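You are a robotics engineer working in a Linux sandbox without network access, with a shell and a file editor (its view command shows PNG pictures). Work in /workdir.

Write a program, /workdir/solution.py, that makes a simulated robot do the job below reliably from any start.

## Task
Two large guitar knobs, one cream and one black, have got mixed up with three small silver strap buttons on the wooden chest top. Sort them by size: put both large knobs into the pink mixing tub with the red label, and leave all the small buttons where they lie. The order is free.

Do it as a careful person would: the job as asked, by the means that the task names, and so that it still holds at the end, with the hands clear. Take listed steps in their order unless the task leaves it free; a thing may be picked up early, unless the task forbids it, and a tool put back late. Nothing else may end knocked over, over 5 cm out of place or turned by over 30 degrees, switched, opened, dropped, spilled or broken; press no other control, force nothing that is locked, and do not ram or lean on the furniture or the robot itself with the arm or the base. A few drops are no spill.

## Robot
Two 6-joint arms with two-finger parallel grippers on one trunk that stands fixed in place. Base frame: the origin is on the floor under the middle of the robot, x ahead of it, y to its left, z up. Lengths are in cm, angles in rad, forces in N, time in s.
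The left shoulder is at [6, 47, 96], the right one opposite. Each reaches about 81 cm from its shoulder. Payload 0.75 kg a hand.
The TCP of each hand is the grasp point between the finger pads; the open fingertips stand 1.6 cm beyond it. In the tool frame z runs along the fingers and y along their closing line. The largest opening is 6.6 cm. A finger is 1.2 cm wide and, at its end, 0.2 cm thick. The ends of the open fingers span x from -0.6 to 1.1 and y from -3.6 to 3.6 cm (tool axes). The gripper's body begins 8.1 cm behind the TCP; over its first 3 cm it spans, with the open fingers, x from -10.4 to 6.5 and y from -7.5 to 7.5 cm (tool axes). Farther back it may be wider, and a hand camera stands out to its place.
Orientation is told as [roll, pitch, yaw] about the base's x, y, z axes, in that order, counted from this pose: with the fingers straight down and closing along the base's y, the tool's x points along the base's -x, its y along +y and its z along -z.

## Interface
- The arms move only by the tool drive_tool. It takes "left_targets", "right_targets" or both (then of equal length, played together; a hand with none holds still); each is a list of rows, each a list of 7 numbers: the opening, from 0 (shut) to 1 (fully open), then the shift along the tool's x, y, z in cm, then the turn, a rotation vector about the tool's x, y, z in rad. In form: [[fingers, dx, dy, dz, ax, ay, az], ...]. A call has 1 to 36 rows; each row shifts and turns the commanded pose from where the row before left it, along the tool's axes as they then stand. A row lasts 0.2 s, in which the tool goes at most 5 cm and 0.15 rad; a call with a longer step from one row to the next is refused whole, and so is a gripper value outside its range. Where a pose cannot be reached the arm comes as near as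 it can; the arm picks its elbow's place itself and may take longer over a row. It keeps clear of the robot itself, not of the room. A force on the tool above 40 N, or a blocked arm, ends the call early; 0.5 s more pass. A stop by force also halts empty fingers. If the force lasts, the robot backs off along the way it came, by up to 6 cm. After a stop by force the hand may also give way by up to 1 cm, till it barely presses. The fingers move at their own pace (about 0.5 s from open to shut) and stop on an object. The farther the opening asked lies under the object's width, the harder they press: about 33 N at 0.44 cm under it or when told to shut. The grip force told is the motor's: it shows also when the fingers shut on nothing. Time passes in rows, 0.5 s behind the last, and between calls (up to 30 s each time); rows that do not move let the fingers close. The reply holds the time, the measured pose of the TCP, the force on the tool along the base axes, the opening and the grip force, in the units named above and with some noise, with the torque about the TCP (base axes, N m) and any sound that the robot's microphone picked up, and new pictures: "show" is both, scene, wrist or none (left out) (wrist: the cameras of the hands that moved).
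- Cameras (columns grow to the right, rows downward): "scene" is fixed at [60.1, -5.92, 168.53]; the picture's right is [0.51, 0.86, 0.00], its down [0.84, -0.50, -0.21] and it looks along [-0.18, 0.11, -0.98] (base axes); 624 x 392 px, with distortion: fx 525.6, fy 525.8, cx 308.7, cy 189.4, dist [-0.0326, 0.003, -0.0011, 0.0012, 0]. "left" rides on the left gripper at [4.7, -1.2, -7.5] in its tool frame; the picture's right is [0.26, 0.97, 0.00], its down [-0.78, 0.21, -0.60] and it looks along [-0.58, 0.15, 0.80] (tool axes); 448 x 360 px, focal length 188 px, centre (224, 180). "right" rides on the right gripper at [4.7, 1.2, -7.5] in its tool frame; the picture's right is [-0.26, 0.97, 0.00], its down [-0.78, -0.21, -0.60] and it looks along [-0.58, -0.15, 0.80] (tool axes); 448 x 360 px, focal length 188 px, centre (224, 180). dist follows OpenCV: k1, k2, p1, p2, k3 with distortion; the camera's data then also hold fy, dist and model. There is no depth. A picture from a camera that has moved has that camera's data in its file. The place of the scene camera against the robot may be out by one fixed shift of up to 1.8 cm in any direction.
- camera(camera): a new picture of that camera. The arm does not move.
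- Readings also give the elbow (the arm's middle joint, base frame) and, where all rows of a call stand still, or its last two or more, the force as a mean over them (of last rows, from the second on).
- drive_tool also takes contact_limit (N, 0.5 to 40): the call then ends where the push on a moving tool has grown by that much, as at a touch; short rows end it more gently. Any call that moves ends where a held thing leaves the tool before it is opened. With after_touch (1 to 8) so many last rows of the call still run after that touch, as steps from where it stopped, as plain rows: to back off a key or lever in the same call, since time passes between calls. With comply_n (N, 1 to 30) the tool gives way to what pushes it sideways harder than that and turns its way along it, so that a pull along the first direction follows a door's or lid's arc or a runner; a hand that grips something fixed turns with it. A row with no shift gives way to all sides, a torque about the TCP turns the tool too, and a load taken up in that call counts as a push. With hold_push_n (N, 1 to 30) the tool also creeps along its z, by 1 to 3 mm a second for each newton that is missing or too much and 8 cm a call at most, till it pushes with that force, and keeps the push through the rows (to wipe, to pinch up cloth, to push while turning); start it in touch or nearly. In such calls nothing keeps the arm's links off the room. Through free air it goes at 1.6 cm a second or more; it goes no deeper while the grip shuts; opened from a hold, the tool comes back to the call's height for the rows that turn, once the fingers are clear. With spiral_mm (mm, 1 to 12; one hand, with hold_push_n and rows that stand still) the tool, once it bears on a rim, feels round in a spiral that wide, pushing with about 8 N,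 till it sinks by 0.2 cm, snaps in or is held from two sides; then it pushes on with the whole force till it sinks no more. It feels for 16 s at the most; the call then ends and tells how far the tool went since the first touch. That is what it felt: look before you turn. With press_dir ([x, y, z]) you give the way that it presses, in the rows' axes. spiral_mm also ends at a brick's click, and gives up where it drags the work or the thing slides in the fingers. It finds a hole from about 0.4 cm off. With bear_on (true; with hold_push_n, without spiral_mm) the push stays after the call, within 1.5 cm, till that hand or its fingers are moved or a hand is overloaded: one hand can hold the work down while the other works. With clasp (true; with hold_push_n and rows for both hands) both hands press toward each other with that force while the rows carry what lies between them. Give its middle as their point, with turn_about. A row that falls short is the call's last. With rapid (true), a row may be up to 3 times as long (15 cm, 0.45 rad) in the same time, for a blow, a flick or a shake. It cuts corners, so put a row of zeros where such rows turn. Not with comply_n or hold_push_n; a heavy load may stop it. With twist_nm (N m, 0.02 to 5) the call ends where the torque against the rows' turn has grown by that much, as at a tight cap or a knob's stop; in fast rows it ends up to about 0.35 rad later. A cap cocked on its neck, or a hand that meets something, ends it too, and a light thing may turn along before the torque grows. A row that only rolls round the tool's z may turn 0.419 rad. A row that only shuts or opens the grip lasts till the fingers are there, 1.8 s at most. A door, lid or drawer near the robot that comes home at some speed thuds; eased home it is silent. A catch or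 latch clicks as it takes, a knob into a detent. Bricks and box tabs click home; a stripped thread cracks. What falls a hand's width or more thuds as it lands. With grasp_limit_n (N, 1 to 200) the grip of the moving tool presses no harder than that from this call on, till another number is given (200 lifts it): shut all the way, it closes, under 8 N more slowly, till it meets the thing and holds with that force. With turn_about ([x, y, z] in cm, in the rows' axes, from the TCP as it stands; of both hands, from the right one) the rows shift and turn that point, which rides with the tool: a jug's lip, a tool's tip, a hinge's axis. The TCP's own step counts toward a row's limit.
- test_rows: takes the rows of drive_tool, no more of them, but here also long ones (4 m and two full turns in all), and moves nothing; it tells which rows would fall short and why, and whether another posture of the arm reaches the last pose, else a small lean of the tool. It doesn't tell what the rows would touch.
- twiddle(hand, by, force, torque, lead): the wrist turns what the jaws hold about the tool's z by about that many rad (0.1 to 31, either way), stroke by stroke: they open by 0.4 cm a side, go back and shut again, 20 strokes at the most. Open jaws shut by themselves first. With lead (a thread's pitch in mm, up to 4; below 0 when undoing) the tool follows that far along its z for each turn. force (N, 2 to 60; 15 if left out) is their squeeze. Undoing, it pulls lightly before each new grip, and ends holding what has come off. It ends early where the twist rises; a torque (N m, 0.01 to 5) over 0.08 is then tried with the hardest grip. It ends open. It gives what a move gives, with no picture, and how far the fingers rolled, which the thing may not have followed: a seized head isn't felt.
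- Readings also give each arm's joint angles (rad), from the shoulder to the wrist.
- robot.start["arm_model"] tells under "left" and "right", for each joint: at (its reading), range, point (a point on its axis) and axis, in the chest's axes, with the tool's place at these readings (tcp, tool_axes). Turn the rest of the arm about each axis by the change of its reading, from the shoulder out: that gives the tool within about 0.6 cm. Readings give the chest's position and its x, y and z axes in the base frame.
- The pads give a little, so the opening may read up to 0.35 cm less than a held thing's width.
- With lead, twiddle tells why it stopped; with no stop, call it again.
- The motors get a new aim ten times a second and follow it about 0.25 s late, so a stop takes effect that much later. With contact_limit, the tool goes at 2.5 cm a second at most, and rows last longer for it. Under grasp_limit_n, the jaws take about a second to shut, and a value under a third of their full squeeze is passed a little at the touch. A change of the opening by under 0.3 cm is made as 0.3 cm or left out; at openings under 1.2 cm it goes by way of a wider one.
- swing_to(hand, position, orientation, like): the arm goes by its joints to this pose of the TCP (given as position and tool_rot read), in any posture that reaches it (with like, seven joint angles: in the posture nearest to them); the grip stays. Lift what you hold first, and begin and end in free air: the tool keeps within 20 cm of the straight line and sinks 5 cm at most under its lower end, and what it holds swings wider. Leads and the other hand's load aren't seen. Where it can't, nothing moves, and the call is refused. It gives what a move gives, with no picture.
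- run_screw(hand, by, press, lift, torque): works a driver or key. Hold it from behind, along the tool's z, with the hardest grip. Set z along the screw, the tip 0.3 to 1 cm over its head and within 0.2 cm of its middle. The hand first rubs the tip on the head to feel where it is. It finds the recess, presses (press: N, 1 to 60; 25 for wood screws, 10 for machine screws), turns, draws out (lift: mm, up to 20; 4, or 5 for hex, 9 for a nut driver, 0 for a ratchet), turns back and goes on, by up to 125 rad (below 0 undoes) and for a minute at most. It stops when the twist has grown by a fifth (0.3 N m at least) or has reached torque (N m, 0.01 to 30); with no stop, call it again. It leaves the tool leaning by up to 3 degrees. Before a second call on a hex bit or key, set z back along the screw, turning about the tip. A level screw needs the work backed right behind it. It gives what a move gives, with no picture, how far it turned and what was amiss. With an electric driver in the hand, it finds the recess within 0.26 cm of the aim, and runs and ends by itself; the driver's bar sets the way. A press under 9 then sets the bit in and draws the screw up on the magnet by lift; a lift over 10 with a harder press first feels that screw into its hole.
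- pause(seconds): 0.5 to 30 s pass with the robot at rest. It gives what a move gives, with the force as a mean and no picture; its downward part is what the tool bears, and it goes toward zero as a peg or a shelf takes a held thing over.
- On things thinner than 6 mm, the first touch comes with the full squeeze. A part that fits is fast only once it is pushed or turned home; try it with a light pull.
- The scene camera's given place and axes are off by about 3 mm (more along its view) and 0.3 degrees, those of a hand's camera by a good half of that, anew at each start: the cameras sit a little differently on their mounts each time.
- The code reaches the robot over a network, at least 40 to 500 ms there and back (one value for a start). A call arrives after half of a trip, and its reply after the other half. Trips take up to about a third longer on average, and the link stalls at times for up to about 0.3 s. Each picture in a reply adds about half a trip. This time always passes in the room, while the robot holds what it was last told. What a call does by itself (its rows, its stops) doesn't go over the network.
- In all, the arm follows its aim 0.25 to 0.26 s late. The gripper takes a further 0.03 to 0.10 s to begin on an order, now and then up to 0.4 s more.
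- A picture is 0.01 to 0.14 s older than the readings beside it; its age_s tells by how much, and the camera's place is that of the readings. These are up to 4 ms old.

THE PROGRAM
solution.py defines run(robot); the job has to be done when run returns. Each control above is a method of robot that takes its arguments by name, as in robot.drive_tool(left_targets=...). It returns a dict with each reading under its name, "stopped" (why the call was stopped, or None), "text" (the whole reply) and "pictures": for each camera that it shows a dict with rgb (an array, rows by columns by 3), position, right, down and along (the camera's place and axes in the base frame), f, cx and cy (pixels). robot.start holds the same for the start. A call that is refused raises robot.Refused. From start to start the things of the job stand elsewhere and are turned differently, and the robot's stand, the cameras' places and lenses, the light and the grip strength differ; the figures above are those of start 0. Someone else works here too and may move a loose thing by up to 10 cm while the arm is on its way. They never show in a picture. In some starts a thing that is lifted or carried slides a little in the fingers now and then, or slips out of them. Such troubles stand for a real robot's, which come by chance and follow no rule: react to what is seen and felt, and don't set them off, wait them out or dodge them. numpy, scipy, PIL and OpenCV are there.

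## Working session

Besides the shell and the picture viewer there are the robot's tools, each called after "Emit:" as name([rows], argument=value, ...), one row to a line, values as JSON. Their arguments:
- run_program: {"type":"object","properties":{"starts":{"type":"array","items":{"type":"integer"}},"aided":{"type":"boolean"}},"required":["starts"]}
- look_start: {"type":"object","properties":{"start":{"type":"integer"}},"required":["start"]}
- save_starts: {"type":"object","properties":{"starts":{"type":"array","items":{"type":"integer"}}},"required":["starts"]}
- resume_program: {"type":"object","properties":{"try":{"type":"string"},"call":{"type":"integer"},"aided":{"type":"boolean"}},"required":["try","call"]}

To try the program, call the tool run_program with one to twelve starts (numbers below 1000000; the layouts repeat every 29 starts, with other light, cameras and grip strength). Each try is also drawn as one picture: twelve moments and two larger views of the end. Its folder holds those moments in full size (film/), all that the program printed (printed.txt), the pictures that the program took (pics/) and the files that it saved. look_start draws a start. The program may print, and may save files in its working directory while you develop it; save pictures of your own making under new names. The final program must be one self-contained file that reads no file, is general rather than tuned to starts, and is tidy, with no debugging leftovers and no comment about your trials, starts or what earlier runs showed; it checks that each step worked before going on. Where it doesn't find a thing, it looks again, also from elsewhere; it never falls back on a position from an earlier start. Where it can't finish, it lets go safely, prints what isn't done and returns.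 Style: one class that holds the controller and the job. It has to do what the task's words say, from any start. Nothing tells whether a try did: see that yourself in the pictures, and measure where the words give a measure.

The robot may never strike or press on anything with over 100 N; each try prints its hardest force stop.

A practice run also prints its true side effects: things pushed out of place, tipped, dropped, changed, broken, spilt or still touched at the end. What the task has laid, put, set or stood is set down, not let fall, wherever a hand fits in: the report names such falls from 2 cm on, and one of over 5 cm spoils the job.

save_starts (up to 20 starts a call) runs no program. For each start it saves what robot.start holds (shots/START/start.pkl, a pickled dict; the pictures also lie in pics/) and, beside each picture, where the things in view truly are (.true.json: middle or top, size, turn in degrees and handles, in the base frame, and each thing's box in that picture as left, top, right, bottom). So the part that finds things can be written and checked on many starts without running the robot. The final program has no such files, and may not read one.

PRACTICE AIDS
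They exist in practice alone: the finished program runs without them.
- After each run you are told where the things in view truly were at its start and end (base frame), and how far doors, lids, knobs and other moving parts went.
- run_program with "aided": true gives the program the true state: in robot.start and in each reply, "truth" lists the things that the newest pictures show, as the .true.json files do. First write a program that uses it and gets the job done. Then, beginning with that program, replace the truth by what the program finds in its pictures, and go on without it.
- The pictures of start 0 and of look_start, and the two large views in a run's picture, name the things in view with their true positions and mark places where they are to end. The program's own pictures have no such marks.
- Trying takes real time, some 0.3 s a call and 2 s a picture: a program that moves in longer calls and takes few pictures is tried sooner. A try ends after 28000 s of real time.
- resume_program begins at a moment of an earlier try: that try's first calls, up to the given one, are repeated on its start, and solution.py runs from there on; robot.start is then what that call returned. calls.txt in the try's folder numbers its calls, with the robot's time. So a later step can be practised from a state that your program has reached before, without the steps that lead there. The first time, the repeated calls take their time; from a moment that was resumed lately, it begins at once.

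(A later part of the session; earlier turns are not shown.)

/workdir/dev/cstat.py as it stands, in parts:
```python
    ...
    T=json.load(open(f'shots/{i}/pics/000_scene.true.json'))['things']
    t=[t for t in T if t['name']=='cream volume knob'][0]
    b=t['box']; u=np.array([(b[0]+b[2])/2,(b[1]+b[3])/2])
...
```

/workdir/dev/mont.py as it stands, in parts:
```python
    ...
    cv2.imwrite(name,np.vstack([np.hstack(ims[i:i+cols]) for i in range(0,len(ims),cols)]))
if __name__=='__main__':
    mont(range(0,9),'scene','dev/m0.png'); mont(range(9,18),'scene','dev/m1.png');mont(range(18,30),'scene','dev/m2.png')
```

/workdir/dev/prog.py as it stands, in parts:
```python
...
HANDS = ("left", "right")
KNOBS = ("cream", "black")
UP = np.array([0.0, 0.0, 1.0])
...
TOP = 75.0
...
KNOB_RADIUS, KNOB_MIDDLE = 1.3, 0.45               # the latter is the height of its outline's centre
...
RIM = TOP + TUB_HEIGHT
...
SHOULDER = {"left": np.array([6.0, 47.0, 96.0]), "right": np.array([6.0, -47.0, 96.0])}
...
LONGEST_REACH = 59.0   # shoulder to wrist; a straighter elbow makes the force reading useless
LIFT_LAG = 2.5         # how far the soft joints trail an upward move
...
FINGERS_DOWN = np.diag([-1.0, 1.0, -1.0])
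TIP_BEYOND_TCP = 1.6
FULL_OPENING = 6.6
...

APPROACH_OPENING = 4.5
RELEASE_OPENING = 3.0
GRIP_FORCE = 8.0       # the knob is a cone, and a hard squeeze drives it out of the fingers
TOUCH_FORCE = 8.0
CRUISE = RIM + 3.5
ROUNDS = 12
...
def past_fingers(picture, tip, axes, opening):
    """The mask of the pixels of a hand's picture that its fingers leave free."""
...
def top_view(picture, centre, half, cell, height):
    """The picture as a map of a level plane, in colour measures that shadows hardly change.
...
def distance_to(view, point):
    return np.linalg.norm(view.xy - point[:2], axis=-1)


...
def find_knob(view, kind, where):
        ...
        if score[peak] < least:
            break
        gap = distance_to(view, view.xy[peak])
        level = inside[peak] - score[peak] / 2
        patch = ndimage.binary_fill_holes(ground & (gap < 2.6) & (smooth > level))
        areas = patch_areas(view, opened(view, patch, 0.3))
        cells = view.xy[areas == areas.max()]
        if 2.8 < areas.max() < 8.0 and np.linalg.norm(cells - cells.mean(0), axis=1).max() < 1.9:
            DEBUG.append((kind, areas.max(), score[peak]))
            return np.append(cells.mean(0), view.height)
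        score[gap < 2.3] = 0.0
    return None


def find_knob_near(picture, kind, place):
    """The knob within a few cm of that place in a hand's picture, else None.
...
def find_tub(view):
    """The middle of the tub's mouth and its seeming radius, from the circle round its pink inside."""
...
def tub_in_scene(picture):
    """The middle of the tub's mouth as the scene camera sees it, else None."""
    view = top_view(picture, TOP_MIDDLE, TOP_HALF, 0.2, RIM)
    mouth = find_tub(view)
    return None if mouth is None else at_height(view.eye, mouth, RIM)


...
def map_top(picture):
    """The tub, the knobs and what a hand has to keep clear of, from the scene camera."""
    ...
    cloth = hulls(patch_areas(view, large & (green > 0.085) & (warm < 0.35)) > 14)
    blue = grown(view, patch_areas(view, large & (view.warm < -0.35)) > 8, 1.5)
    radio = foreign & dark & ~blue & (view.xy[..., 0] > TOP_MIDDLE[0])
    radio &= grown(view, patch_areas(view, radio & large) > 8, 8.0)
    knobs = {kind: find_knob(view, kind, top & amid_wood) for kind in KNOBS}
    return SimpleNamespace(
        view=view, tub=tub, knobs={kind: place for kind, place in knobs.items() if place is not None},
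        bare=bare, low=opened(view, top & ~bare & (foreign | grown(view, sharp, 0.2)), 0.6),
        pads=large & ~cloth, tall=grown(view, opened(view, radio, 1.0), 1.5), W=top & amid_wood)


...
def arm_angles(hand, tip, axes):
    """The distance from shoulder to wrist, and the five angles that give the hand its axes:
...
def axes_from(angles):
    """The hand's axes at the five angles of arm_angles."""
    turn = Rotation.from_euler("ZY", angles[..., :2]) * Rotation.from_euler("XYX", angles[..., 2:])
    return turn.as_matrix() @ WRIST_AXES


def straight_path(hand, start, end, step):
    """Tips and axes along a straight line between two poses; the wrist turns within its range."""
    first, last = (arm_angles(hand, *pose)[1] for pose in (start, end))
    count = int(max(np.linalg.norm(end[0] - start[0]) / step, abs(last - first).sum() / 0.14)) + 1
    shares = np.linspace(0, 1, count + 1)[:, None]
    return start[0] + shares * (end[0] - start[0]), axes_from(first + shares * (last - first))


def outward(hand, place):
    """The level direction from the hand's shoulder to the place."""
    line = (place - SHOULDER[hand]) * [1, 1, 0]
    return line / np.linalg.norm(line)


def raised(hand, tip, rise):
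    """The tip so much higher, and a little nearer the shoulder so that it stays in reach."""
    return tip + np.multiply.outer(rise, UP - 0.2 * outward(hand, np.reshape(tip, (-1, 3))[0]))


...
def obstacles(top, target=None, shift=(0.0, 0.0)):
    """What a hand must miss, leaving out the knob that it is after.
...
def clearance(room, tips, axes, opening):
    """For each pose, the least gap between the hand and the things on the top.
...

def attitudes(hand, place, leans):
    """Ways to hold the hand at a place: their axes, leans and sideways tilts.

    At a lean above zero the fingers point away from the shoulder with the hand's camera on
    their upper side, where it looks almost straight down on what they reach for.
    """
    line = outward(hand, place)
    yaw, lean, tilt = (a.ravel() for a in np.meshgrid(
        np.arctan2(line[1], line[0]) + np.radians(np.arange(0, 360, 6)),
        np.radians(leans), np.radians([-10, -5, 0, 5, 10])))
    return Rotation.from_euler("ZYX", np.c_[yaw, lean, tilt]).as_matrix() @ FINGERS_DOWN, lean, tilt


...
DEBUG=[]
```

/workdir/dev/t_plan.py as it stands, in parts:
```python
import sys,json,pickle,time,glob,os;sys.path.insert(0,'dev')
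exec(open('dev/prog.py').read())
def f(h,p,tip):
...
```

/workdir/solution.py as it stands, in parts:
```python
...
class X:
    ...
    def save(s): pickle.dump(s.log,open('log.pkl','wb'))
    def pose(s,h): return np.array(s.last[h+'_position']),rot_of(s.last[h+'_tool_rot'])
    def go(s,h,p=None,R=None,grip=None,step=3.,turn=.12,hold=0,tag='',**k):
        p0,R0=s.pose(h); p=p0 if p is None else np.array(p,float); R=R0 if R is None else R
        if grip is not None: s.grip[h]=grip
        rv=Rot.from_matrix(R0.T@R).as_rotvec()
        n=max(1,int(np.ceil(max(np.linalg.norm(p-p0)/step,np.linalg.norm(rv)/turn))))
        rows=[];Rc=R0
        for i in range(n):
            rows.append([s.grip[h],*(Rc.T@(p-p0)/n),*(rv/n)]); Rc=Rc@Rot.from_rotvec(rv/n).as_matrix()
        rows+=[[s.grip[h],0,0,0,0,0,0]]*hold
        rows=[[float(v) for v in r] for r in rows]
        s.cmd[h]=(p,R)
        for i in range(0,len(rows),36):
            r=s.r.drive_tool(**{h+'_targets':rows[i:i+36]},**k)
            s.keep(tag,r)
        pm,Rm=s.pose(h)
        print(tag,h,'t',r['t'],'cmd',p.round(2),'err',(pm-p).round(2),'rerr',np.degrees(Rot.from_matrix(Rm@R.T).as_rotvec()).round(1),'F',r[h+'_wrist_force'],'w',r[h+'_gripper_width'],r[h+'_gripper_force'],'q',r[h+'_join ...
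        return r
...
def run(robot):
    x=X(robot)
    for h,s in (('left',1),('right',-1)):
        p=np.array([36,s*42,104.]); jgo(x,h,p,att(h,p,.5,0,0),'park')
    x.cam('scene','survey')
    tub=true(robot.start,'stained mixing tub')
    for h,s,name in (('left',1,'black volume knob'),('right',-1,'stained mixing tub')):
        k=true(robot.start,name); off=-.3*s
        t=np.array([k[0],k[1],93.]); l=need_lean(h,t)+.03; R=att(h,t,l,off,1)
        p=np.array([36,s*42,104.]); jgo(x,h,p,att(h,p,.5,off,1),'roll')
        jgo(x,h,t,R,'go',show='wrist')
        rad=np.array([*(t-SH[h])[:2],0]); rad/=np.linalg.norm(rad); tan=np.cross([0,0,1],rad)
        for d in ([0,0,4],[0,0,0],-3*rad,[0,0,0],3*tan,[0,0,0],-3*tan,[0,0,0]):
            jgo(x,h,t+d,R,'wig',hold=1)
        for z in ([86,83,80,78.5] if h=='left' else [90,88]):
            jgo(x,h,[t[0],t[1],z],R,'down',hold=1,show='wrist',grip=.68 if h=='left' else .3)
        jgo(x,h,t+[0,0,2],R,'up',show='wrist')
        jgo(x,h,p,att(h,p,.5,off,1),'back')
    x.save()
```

```bash
cd /workdir; python3 - <<'E'
s=open('dev/prog.py').read()
old=s[s.index('def attitudes('):]
new='''def attitudes(hand, place, leans, tilts):
    """Ways to hold the hand at a place: their axes, leans and sideways tilts.

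    At a lean above zero the hand's camera is on the upper side of the fingers, where it
    looks almost straight down on what they reach for.
    """
    line = outward(hand, place)
    yaws = np.arctan2(line[1], line[0]) + np.radians(np.arange(0, 360, 6))
    yaw, lean, tilt = (a.ravel() for a in np.meshgrid(yaws, leans, tilts))
    return Rotation.from_euler("ZYX", np.c_[yaw, lean, tilt]).as_matrix() @ FINGERS_DOWN, lean, tilt


def strain(hand, tips, axes, roll):
    """How awkward the poses are for the arm, whose wrist stands at that roll; inf if it can't."""
    reach, angles = arm_angles(hand, tips, axes)
    twist, bend, last = angles[:, 2:].T
    possible = (reach <= LONGEST_REACH) & (abs(twist) < 1.3) & (bend > 0.35) & (bend < 1.75) & (abs(last) < 2.85)
    cost = 0.25 * np.maximum(reach - 55.5, 0) ** 2 + 0.3 * twist ** 2 + 0.05 * abs(last - roll)
    return np.where(possible, cost, np.inf)


def cheapest(cost, count):
    """The indices of at most so many of the lowest finite costs."""
    return np.argsort(cost)[:min(count, np.isfinite(cost).sum())]


def plan_landing(room, hand, place, roll, leans=LEANS, tilts=TILTS):
    """The best way to bring the open fingers down on the top at that place, else None."""
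    axes, lean, tilt = attitudes(hand, place, leans, tilts)
    tips = [raised(hand, np.append(place[:2], TOP + 0.2), rise) for rise in (0.0, 4.0, 8.0, CRUISE - TOP)]
    cost = np.maximum(strain(hand, tips[0], axes, roll), strain(hand, tips[-1], axes, roll))
    cost += ((lean - 0.35) / 0.4) ** 2 + (tilt / 0.12) ** 2
    best = cheapest(cost, 1500)
    if not len(best):
        return None
    gap = np.min([clearance(room, tip, axes[best], APPROACH_OPENING) for tip in tips[:-1]], axis=0)
    cost = cost[best] + 8 * np.maximum(1.3 - gap, 0) ** 2 + 0.1 * np.maximum(3.0 - gap, 0)
    if gap[cost.argmin()] < -0.1:
        return None
    choice = best[cost.argmin()]
    return SimpleNamespace(axes=axes[choice], lean=lean[choice], tilt=tilt[choice], cost=cost.min())


def plan_drop(room, hand, roll):
    """The best way to hold a knob deep inside the tub's mouth, else None.

    The plan's offset leads from the middle of the mouth to the tip.
    """
    mouth = np.append(room.tub, RIM)
    axes, lean, tilt = attitudes(hand, mouth, np.radians(np.arange(5, 62, 3)), TILTS[::2])
    slant = axes[:, :, 2] / -axes[:, 2:, 2] * [1, 1, 0]
    plans = []
    for depth in np.arange(0.0, 4.1, 0.5):
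        for back in (-1.0, 0.0, 1.5):
            offsets = depth * (0.8 * slant - UP) - back * outward(hand, mouth)
            tips = mouth + offsets
            cost = np.maximum(*(strain(hand, raised(hand, tips, rise), axes, roll) for rise in (0.0, depth + 4)))
            cost += ((lean - 0.3) / 0.6) ** 2 + (tilt / 0.3) ** 2 + 4.0 - depth + 0.2 * abs(back)
            best = cheapest(cost, 40)
            gaps = clearance(room, tips[best], axes[best], RELEASE_OPENING)
            plans += [SimpleNamespace(axes=axes[i], offset=offsets[i], cost=cost[i] + 8 * max(1.0 - gap, 0) ** 2)
                      for i, gap in zip(best, gaps) if gap > 0.5]
    return min(plans, key=lambda plan: plan.cost, default=None)


def free_spots(top, kind):
    """Bare places between the arms on which that knob can be set down, the best first."""
    view = top.view
    free = top.bare.copy()
    for other, place in top.knobs.items():
        free[distance_to(view, place) < KNOB_RADIUS + 1.0] = other == kind
    space = ndimage.distance_transform_edt(np.pad(free, 1))[1:-1, 1:-1] * view.cell
    stretch = np.maximum(*(distance_to(view, SHOULDER[hand]) for hand in HANDS))
    cost = (0.3 * np.maximum(stretch - 60, 0) + np.maximum(8 - space, 0) ** 2 / 4
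            + 0.4 * np.maximum(16 - distance_to(view, top.tub), 0) + 0.03 * distance_to(view, top.knobs[kind]))
    cost[space < 3.5] = np.inf
    spots = []
    while len(spots) < 5 and np.isfinite(cost.min()):
        spots.append(np.append(view.xy[np.unravel_index(cost.argmin(), cost.shape)], TOP))
        cost[distance_to(view, spots[-1]) < 3.5] = np.inf
    return spots


def apart(a, b):
    """The level distance between two places."""
    return np.linalg.norm(a[:2] - b[:2])


# ---------------------------------------------------------------- the job

class KnobSorter:
    """Drives the two arms through the job."""

    def __init__(self, robot):
        self.robot = robot
        self.reading = robot.start
        self.opening = dict.fromkeys(HANDS, FULL_OPENING)
        self.top = None        # the newest map of the chest top
        self.sightings = {}    # (hand, kind): a knob's place on the map, and where that hand saw it
        self.failures = {}     # (hand, kind): how often that hand has failed with that knob
        self.stowed = set()    # the knobs that were seen in the tub

    # Readings and pictures.

    def pose(self, hand):
        axes = Rotation.from_euler("xyz", self.reading[f"{hand}_tool_rot"]).as_matrix() @ FINGERS_DOWN
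        return self.reading[f"{hand}_position"] + TIP_BEYOND_TCP * axes[:, 2], axes

    def tip(self, hand):
        return self.pose(hand)[0]

    def roll(self, hand):
        return arm_angles(hand, *self.pose(hand))[1][-1]

    def width(self, hand):
        return self.reading[f"{hand}_gripper_width"]

    def holds(self, hand):
        return self.opening[hand] == 0 and 0.9 < self.width(hand) < 3.2

    def picture(self, camera):
        return dict(self.robot.camera(camera=camera)["pictures"][camera])

    def look(self, hand):
        """A picture from the hand at rest, with its fingers masked."""
        self.reading = self.robot.pause(seconds=0.5)
        picture = self.picture(hand)
        picture["free"] = past_fingers(picture, *self.pose(hand), self.width(hand))
        return picture

    # Moves.

    def drive(self, hand, steps, **options):
        """Play rows of shifts and turns; True if they ended at a touch that was asked for."""
        grip = self.opening[hand] / FULL_OPENING
        rows = [[float(value) for value in (grip, *step)] for step in steps]
        for first in range(0, len(rows), 36):
            self.reading = self.robot.drive_tool(**{f"{hand}_targets": rows[first:first + 36]}, **options)
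            stopped = self.reading["stopped"]
            if stopped and "contact_limit" in options and "left the tool" not in stopped:
                return True
            if stopped:
                raise RuntimeError(f"the {hand} arm was stopped: {stopped}")
        return False

    def move(self, hand, tip, axes=None, step=3.0, **options):
        """One straight move, reckoned from where the hand has really got to."""
        start = self.pose(hand)
        tips, turns = straight_path(hand, start, (tip, start[1] if axes is None else axes), step)
        shifts = np.einsum("nji,nj->ni", turns[:-1], np.diff(tips - TIP_BEYOND_TCP * turns[:, :, 2], axis=0))
        spins = Rotation.from_matrix(turns[:-1].swapaxes(1, 2) @ turns[1:]).as_rotvec()
        return self.drive(hand, np.c_[shifts, spins], **options)

    def reach(self, hand, tip, axes=None, within=0.6, step=3.0):
        """Move until the soft joints have brought the tip to the place."""
        for _ in range(4):
            self.move(hand, tip, axes, step)
            miss = self.tip(hand) - tip
            if np.linalg.norm(miss * [1, 1, 0.4]) < within:
                return
        if np.linalg.norm(miss) > within + 1.5:
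            raise RuntimeError(f"the {hand} hand doesn't get to {tip.round(1)}")

    def lift(self, hand, height, step=3.0):
        """Raise the tip to that height at least."""
        for _ in range(3):
            tip = self.tip(hand)
            if tip[2] < height:
                self.move(hand, raised(hand, tip, height - tip[2] + LIFT_LAG) + UP, step=step)

    def touch_down(self, hand):
        """Lower the hand until it feels the top."""
        for _ in range(4):
            goal = np.append(self.tip(hand)[:2], TOP - 3.5)
            self.move(hand, goal, step=0.4, contact_limit=TOUCH_FORCE)
            return

    def set_fingers(self, hand, opening):
        self.opening[hand] = opening
        self.drive(hand, np.zeros((2, 6)), grasp_limit_n=GRIP_FORCE)

    def park(self, hand):
        """Take the hand out of the scene camera's way."""
        tip = np.array([37.0, 0.9 * SHOULDER[hand][1], 103.0])
        if np.linalg.norm(self.tip(hand) - tip) < 5.0:
            return
        self.lift(hand, CRUISE)
        line = outward(hand, tip)
        leaning = Rotation.from_euler("ZY", [np.arctan2(line[1], line[0]), -0.5]).as_matrix() @ FINGERS_DOWN
        angles = arm_angles(hand, tip, leaning)[1]
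        angles[-1] = np.clip(self.roll(hand), -2.7, 2.7)
        self.reach(hand, tip, axes_from(angles), within=3.0, step=4.0)

    # Picking up and setting down.

    def expected(self, hand, kind):
        """Where that hand will find the knob: where it saw it before, unless the map has changed."""
        mapped = self.top.knobs[kind]
        before, seen = self.sightings.get((hand, kind), (mapped, mapped))
        return seen if apart(before, mapped) < 0.7 else mapped

    def sight_knob(self, hand, kind, place, within):
        """The knob's place by the hand's camera; it has to be about where it was taken to be."""
        seen = find_knob_near(self.look(hand), kind, place)
        if seen is None:
            raise RuntimeError(f"the {hand} hand doesn't see the {kind} knob")
        self.sightings[hand, kind] = self.top.knobs[kind], seen
        if apart(seen, place) > within:
            raise RuntimeError(f"the {kind} knob isn't where it was")
        return seen

    def check_tub(self):
        """Make sure that the tub hasn't been moved into the hand's way."""
        tub = tub_in_scene(self.picture("scene"))
        if tub is not None and apart(tub, self.top.tub) > 1.5:
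            raise RuntimeError("the tub isn't where it was")

    def pick(self, hand, kind, plan):
        """Home in on the knob, feel for the top, and take the knob low down by its skirt."""
        place = self.expected(hand, kind)
        self.opening[hand] = APPROACH_OPENING
        self.reach(hand, raised(hand, place, CRUISE + 1.0 - place[2]), plan.axes, within=1.0)
        place = self.sight_knob(hand, kind, place, 3.0)
        self.check_tub()
        self.reach(hand, raised(hand, place, 7.0), plan.axes)
        place = self.sight_knob(hand, kind, place, 2.0)
        if arm_angles(hand, place, self.pose(hand)[1])[0] > LONGEST_REACH + 0.5:
            raise RuntimeError(f"the {kind} knob lies farther off than the map shows")

        for _ in range(3):
            self.reach(hand, place + 2.5 * UP, within=0.35, step=1.5)
            place = self.sight_knob(hand, kind, place, 1.5)
            self.reach(hand, place + 2.0 * UP, within=0.25)
            self.touch_down(hand)
            tip, axes = self.pose(hand)
            place = self.sight_knob(hand, kind, np.append(place[:2], tip[2] + 0.25), 1.5)
            along, across = ((place - tip) * [1, 1, 0]) @ axes[:, :2]
            print(f'  touch z{tip[2]:.2f} along {along:.2f} across {across:.2f}')
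            if abs(along) < 0.3 and abs(across) < 0.6:
                break
            self.lift(hand, tip[2] + 1.5)
        else:
            raise RuntimeError(f"the {hand} hand doesn't get its fingers round the {kind} knob")

        self.set_fingers(hand, 0.0)
        self.lift(hand, TOP + 4.5, step=1.0)
        if not self.holds(hand):
            raise RuntimeError(f"the {hand} hand hasn't got the {kind} knob")

    def carry(self, hand, room, tip, axes):
        """Take the knob to that pose, keeping low where nothing is in the way."""
        tips, turns = straight_path(hand, self.pose(hand), (tip, axes), 1.5)
        if clearance(room, tips - UP, turns, RELEASE_OPENING).min() < 1.5:
            self.lift(hand, CRUISE)
            self.reach(hand, raised(hand, tip, max(CRUISE + 0.5 - tip[2], 0.0)), axes, within=1.0)
        self.reach(hand, tip, axes)
        if not self.holds(hand):
            raise RuntimeError(f"the knob has slipped out of the {hand} hand")

    def set_down(self, hand, kind):
        """Stand the held knob on a bare place that both hands reach."""
        _, lean, tilt = Rotation.from_matrix(self.held_upright @ FINGERS_DOWN).as_euler("ZYX")
        room, other = obstacles(self.top, kind), HANDS[hand == "left"]
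        options = []
        for rank, spot in enumerate(free_spots(self.top, kind)):
            plan = plan_landing(room, hand, spot, self.roll(hand), lean + np.radians([-4, 0, 4]), [tilt])
            if plan is not None:
                retake = plan_landing(room, other, spot, self.roll(other))
                options.append((plan.cost + 0.3 * rank + (retake.cost if retake else 50.0), spot, plan.axes))
                if retake and retake.cost < 0.5:
                    break
        if not options:
            raise RuntimeError(f"there is no place to set the {kind} knob down")
        _, spot, axes = min(options, key=lambda option: option[0])
        self.carry(hand, room, spot + 5.5 * UP, axes)
        self.reach(hand, spot + 2.5 * UP, step=1.5)
        self.touch_down(hand)
        self.set_fingers(hand, APPROACH_OPENING)
        self.lift(hand, TOP + 4.0, step=1.0)

    # The tub.

    def sight_tub(self, hand, mouth):
        return find_tub(top_view(self.look(hand), mouth, 18.0, 0.15, mouth[2]))

    def put_in_tub(self, hand, kind):
        """Lower the knob into the tub's mouth as far as the fingers go, and let go of it there."""
        room = obstacles(self.top, kind)
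        mouth = self.top.tub
        for _ in range(5):
            room.tub = mouth[:2]
            plan = plan_drop(room, hand, self.roll(hand))
            if plan is None:
                break
            print('  drop', plan.offset.round(1), round(plan.cost,1))
            self.lift(hand, CRUISE)
            self.reach(hand, raised(hand, mouth + plan.offset, CRUISE + 1.0 - RIM - plan.offset[2]), plan.axes, within=1.0)
            for rise, within in ((1.5 - plan.offset[2], 3.0), (0.0, 1.2), (None, 0.8)):
                seen = self.sight_tub(hand, mouth)
                print('  tub', None if seen is None else seen.round(2))
                if seen is None or apart(seen, mouth) > within:
                    break
                mouth = seen
                if not self.holds(hand):
                    raise RuntimeError(f"the knob has slipped out of the {hand} hand")
                if rise is None:
                    self.set_fingers(hand, min(self.width(hand) + 0.8, RELEASE_OPENING + 0.3))
                    self.lift(hand, CRUISE)
                    self.set_fingers(hand, FULL_OPENING)
                    self.look(hand)
                    self.stowed.add(kind)
                    return
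                self.reach(hand, raised(hand, mouth + plan.offset, rise), within=0.3, step=1.5)
            mouth = seen if seen is not None else mouth
        raise RuntimeError("no tub")

    # The whole job.

    def survey(self):
        for hand in HANDS:
            self.park(hand)
        self.top = map_top(self.picture("scene"))

    def choose(self, kinds):
        """The cheapest next step: a hand, a knob, the grasp, and whether it goes straight to the tub."""
        drops = {hand: plan_drop(obstacles(self.top), hand, self.roll(hand)) for hand in HANDS}
        options = []
        for kind in kinds:
            for hand in HANDS:
                place = self.expected(hand, kind)
                room = obstacles(self.top, kind, (place - self.top.knobs[kind])[:2])
                plan = plan_landing(room, hand, place, self.roll(hand))
                for filler, drop in drops.items():
                    if plan and drop:
                        cost = plan.cost + drop.cost + 2.0 * (filler != hand) + self.failures.get((hand, kind), 0)
                        options.append((cost, hand, kind, plan, filler == hand))
        if not options:
            raise RuntimeError("neither hand has a way to bring a knob to the tub")
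        return min(options, key=lambda option: option[0])[1:]

    def sort(self):
        for _ in range(ROUNDS):
            self.survey()
            loose = [kind for kind in self.top.knobs if kind not in self.stowed]
            if not loose:
                break
            hand, kind, plan, direct = self.choose(loose)
            print(hand, kind, direct, np.degrees([plan.lean, plan.tilt]).round(), round(plan.cost, 1))
            try:
                self.pick(hand, kind, plan)
                self.held_upright = plan.axes
                if direct:
                    self.put_in_tub(hand, kind)
                else:
                    self.set_down(hand, kind)
            except RuntimeError as trouble:
                print(trouble)
                self.set_fingers(hand, APPROACH_OPENING)


def run(robot):
    KnobSorter(robot).sort()
'''
s=s.replace(old,new)
s=s.replace('''    return tip + np.multiply.outer(rise, UP - 0.2 * outward(hand, np.reshape(tip, (-1, 3))[0]))''','''    return tip + rise * (UP - 0.2 * outward(hand, tip))''')
s=s.replace("return line / np.linalg.norm(line)","return line / np.linalg.norm(line, axis=-1, keepdims=True)")
s=s.replace("            DEBUG.append((kind, areas.max(), score[peak]))\n","")
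s=s.replace(", W=top & amid_wood)",")")
s=s.replace('''APPROACH_OPENING = 4.5''','''LEANS, TILTS = np.radians(np.arange(-48, 39, 2.5)), np.radians([-10, -5, 0, 5, 10])
APPROACH_OPENING = 4.5''')
open('dev/prog.py','w').write(s)
E
cat > dev/tail.py <<'E'


# ---- development wrapper
import pickle as _pk, sys as _sys, traceback as _tb
class _Proxy:
    def __init__(s, r):
        s._r = r; s.start = r.start; s.Refused = r.Refused; s.log = [('start', 'start', {}, dict(r.start))]
    def __getattr__(s, n):
        f = getattr(s._r, n)
        def g(**k):
            fr = _sys._getframe(1); names = []
            while fr and fr.f_code.co_name != 'run':
                names.append(fr.f_code.co_name); fr = fr.f_back
            r = f(**k)
            s.log.append(('/'.join(names[::-1]), n, k, dict(r)))
            return r
        return g
_run = run
def run(robot):
    p = _Proxy(robot)
    try:
        _run(p)
    except Exception:
        _tb.print_exc(file=_sys.stdout)
    _pk.dump(p.log, open('log.pkl', 'wb'))
E
cat > dev/mk.sh <<'E'
cat /workdir/dev/prog.py /workdir/dev/tail.py > /workdir/solution.py; python3 -c "import ast;ast.parse(open('/workdir/solution.py').read())"
E
cat > dev/lg.py <<'E'
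import sys,pickle,glob,numpy as np
sys.path.insert(0,'/workdir/dev')
exec(open('/workdir/dev/prog.py').read())
np.set_printoptions(suppress=True,linewidth=200)
def load(name): return pickle.load(open(glob.glob(f'/workdir/runs/*{name}*/log.pkl')[-1],'rb'))
def pose(r,h):
    a=Rotation.from_euler('xyz',r[h+'_tool_rot']).as_matrix()@FINGERS_DOWN
    return r[h+'_position']+1.6*a[:,2],a
if __name__=='__main__':
    L=load(sys.argv[1]); a,b=(int(sys.argv[2]),int(sys.argv[3])) if len(sys.argv)>2 else (0,9999)
    h='left'
    for i,(who,n,k,r) in enumerate(L):
        if n=='drive_tool': h='left' if 'left_targets' in k else 'right'
        if not a<=i<=b: continue
        who=who.replace('sort/','').replace('/drive','').replace('/move','')
        if n=='camera':
            tr=' '.join(f"{t['name'][:5]}{np.round(t['centre'],2)}" for t in r.get('truth',[]) if 'mixing' in t['name'] or t['name'] in('cream volume knob','black volume knob'))
            print(i,who,k['camera'],tr); continue
        if n=='start': continue
        t,ax=pose(r,h); D,ang=arm_angles(h,t,ax)
        rows=np.array(k.get(h+'_targets',[[0]*7]))
        ex=[l for l in r['text'].split('\n') if not l.startswith(('left_','right_','chest','t:')) and 'joints allow' not in l]
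        print(i,f"{r['t']:.1f}",who,h[0],len(rows),'cmd',(ax@rows[:,1:4].sum(0)).round(1),'tip',t.round(2),f'D{D:.1f}',ang[2:].round(2),'F',np.round(r[h+'_wrist_force']).astype(int),'w',r[h+'_gripper_width'],r[h+'_gripper_force'],*([r['stopped']] if r['stopped'] else ex))
E
sh dev/mk.sh; python3 - <<'E'
import sys,pickle,time
exec(open('/workdir/dev/prog.py').read())
class R: start=pickle.load(open('/workdir/shots/0/start.pkl','rb'))
k=KnobSorter(R); k.top=map_top(R.start['pictures']['scene']); t=time.time(); print(k.choose(KNOBS),time.time()-t); print(free_spots(k.top,'black'))
print(find_knob_near(R.start['pictures']['left'],'black',k.top.knobs['black']))
E
```

```text
('right', 'cream', namespace(axes=array([[ 0.87026177,  0.34498676,  0.35160858],
       [ 0.31986615, -0.93860755,  0.12923431],
       [ 0.37460659,  0.        , -0.92718385]]), lean=np.float64(0.3839724354387525), tilt=np.float64(0.0), cost=np.float64(0.30659358079659454)), True) 1.6585488319396973
[array([38.4,  8.4, 75. ]), array([36.6,  5. , 75. ]), array([36.6, -4. , 75. ]), array([41.6, 10. , 75. ]), array([37.4, 11.8, 75. ])]
[58.46153182 15.6527079  75.45      ]
```

Emit:
run_program(starts=[0], aided=true)

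```text
start 0: the program ran to its end; ended at 246 s after 159 calls; force stops 0; side effects: none; picture: runs/007_start0/film.png
truly, at the start (base frame, cm): cream volume knob middle [46.2, -0.1, 75.7], turned 93.0 degrees; stained mixing tub middle [57.0, -5.0, 80.8], turned -10.0 degrees; black volume knob middle [56.6, 16.5, 75.7], turned -70.0 degrees; chrome strap button middle [40.7, 17.7, 75.6], turned -30.0 degrees; chrome strap button middle [64.0, 5.9, 75.6], turned 164.0 degrees; chrome strap button middle [41.8, -0.3, 75.6], turned 158.0 degrees; tack cloth middle [47.0, 37.1, 75.2], its own corners [[34.5, 45.4, 75.1], [38.8, 24.2, 75.1], [59.7, 29.1, 75.3], [55.3, 49.6, 75.1]], 95% lying open; yellow sanding sponge middle [42.0, -15.0, 76.3]; red wiping rag middle [75.0, 28.5, 116.3], its own corners [[73.6, 38.5, 106.4], [74.0, 19.3, 106.6], [75.9, 19.4, 106.8], [75.5, 38.2, 107.1]], 8% lying open; shop radio volume knob middle [70.1, 9.8, 80.6], turned to 0.0 degrees (shut 0.0, open 270.0); top template chest drawer middle [49.4, 12.0, 64.7], slid to 0.0 (shut 0.0, open 39.3); shop radio tuning knob middle [70.1, 5.1, 80.6], turned to 0.0 degrees (shut 0.0, open 270.0)
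truly, at the end (base frame, cm): cream volume knob middle [57.9, -4.1, 76.1], turned 160.0 degrees; stained mixing tub middle [57.0, -5.0, 80.8], turned -10.0 degrees; black volume knob middle [54.4, -0.5, 75.7], turned -2.0 degrees; chrome strap button middle [40.7, 17.7, 75.6], turned -30.0 degrees; chrome strap button middle [64.0, 5.9, 75.6], turned 164.0 degrees; chrome strap button middle [41.8, -0.3, 75.6], turned 158.0 degrees; tack cloth middle [47.0, 37.1, 75.2], its own corners [[34.5, 45.4, 75.1], [38.8, 24.2, 75.1], [59.7, 29.1, 75.3], [55.3, 49.6, 75.1]], 95% lying open; yellow sanding sponge middle [42.0, -15.0, 76.3]; red wiping rag middle [75.0, 28.5, 116.3], its own corners [[73.6, 38.5, 106.4], [74.0, 19.3, 106.6], [75.9, 19.4, 106.8], [75.5, 38.2, 107.1]], 8% lying open
truly, parts that move: shop radio volume knob turns from 0 (shut) to 270 (open) degrees: 0 at the start, 0 to 0 on the way, 0 at the end; top template chest drawer slides from 0 (shut) to 393 (open) mm: 0 at the start, 0 to 0 on the way, 0 at the end; shop radio tuning knob turns from 0 (shut) to 270 (open) degrees: 0 at the start, 0 to 0 on the way, 0 at the end; second template chest drawer slides from 0 (shut) to 393 (open) mm: 0 at the start, 0 to 0 on the way, 0 at the end; third template chest drawer slides from 0 (shut) to 393 (open) mm: 0 at the start, 0 to 0 on the way, 0 at the end
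right cream True [22.  0.] 0.3
the right hand doesn't see the cream knob
left black False [20.  0.] 0.1
  touch z75.78 along 0.05 across 0.06
the left hand hasn't got the black knob
left black False [20.  0.] 0.0
the left hand doesn't see the black knob
left black False [20.  0.] 0.0
the left hand doesn't see the black knob
left black False [20.  0.] 0.0
  touch z75.55 along -0.01 across 0.26
right black True [27.  0.] 0.1
  touch z75.58 along 0.09 across 0.02
  drop [ 0.7  0.4 -1.5] 3.2
the right arm was stopped: stopped in row 8 (right hand): the held thing left the tool; the commanded pose is now the measured one
left cream False [24.  0.] 0.2
  touch z75.81 along 0.04 across -0.03
right cream True [27.  0.] 0.1
  touch z75.28 along -0.10 across 0.06
  drop [ 0.7  0.4 -1.5] 3.2
  tub [56.71 -4.64 86.52]
  tub [56.7  -4.72 86.65]
  tub [56.7  -4.75 86.69]
```

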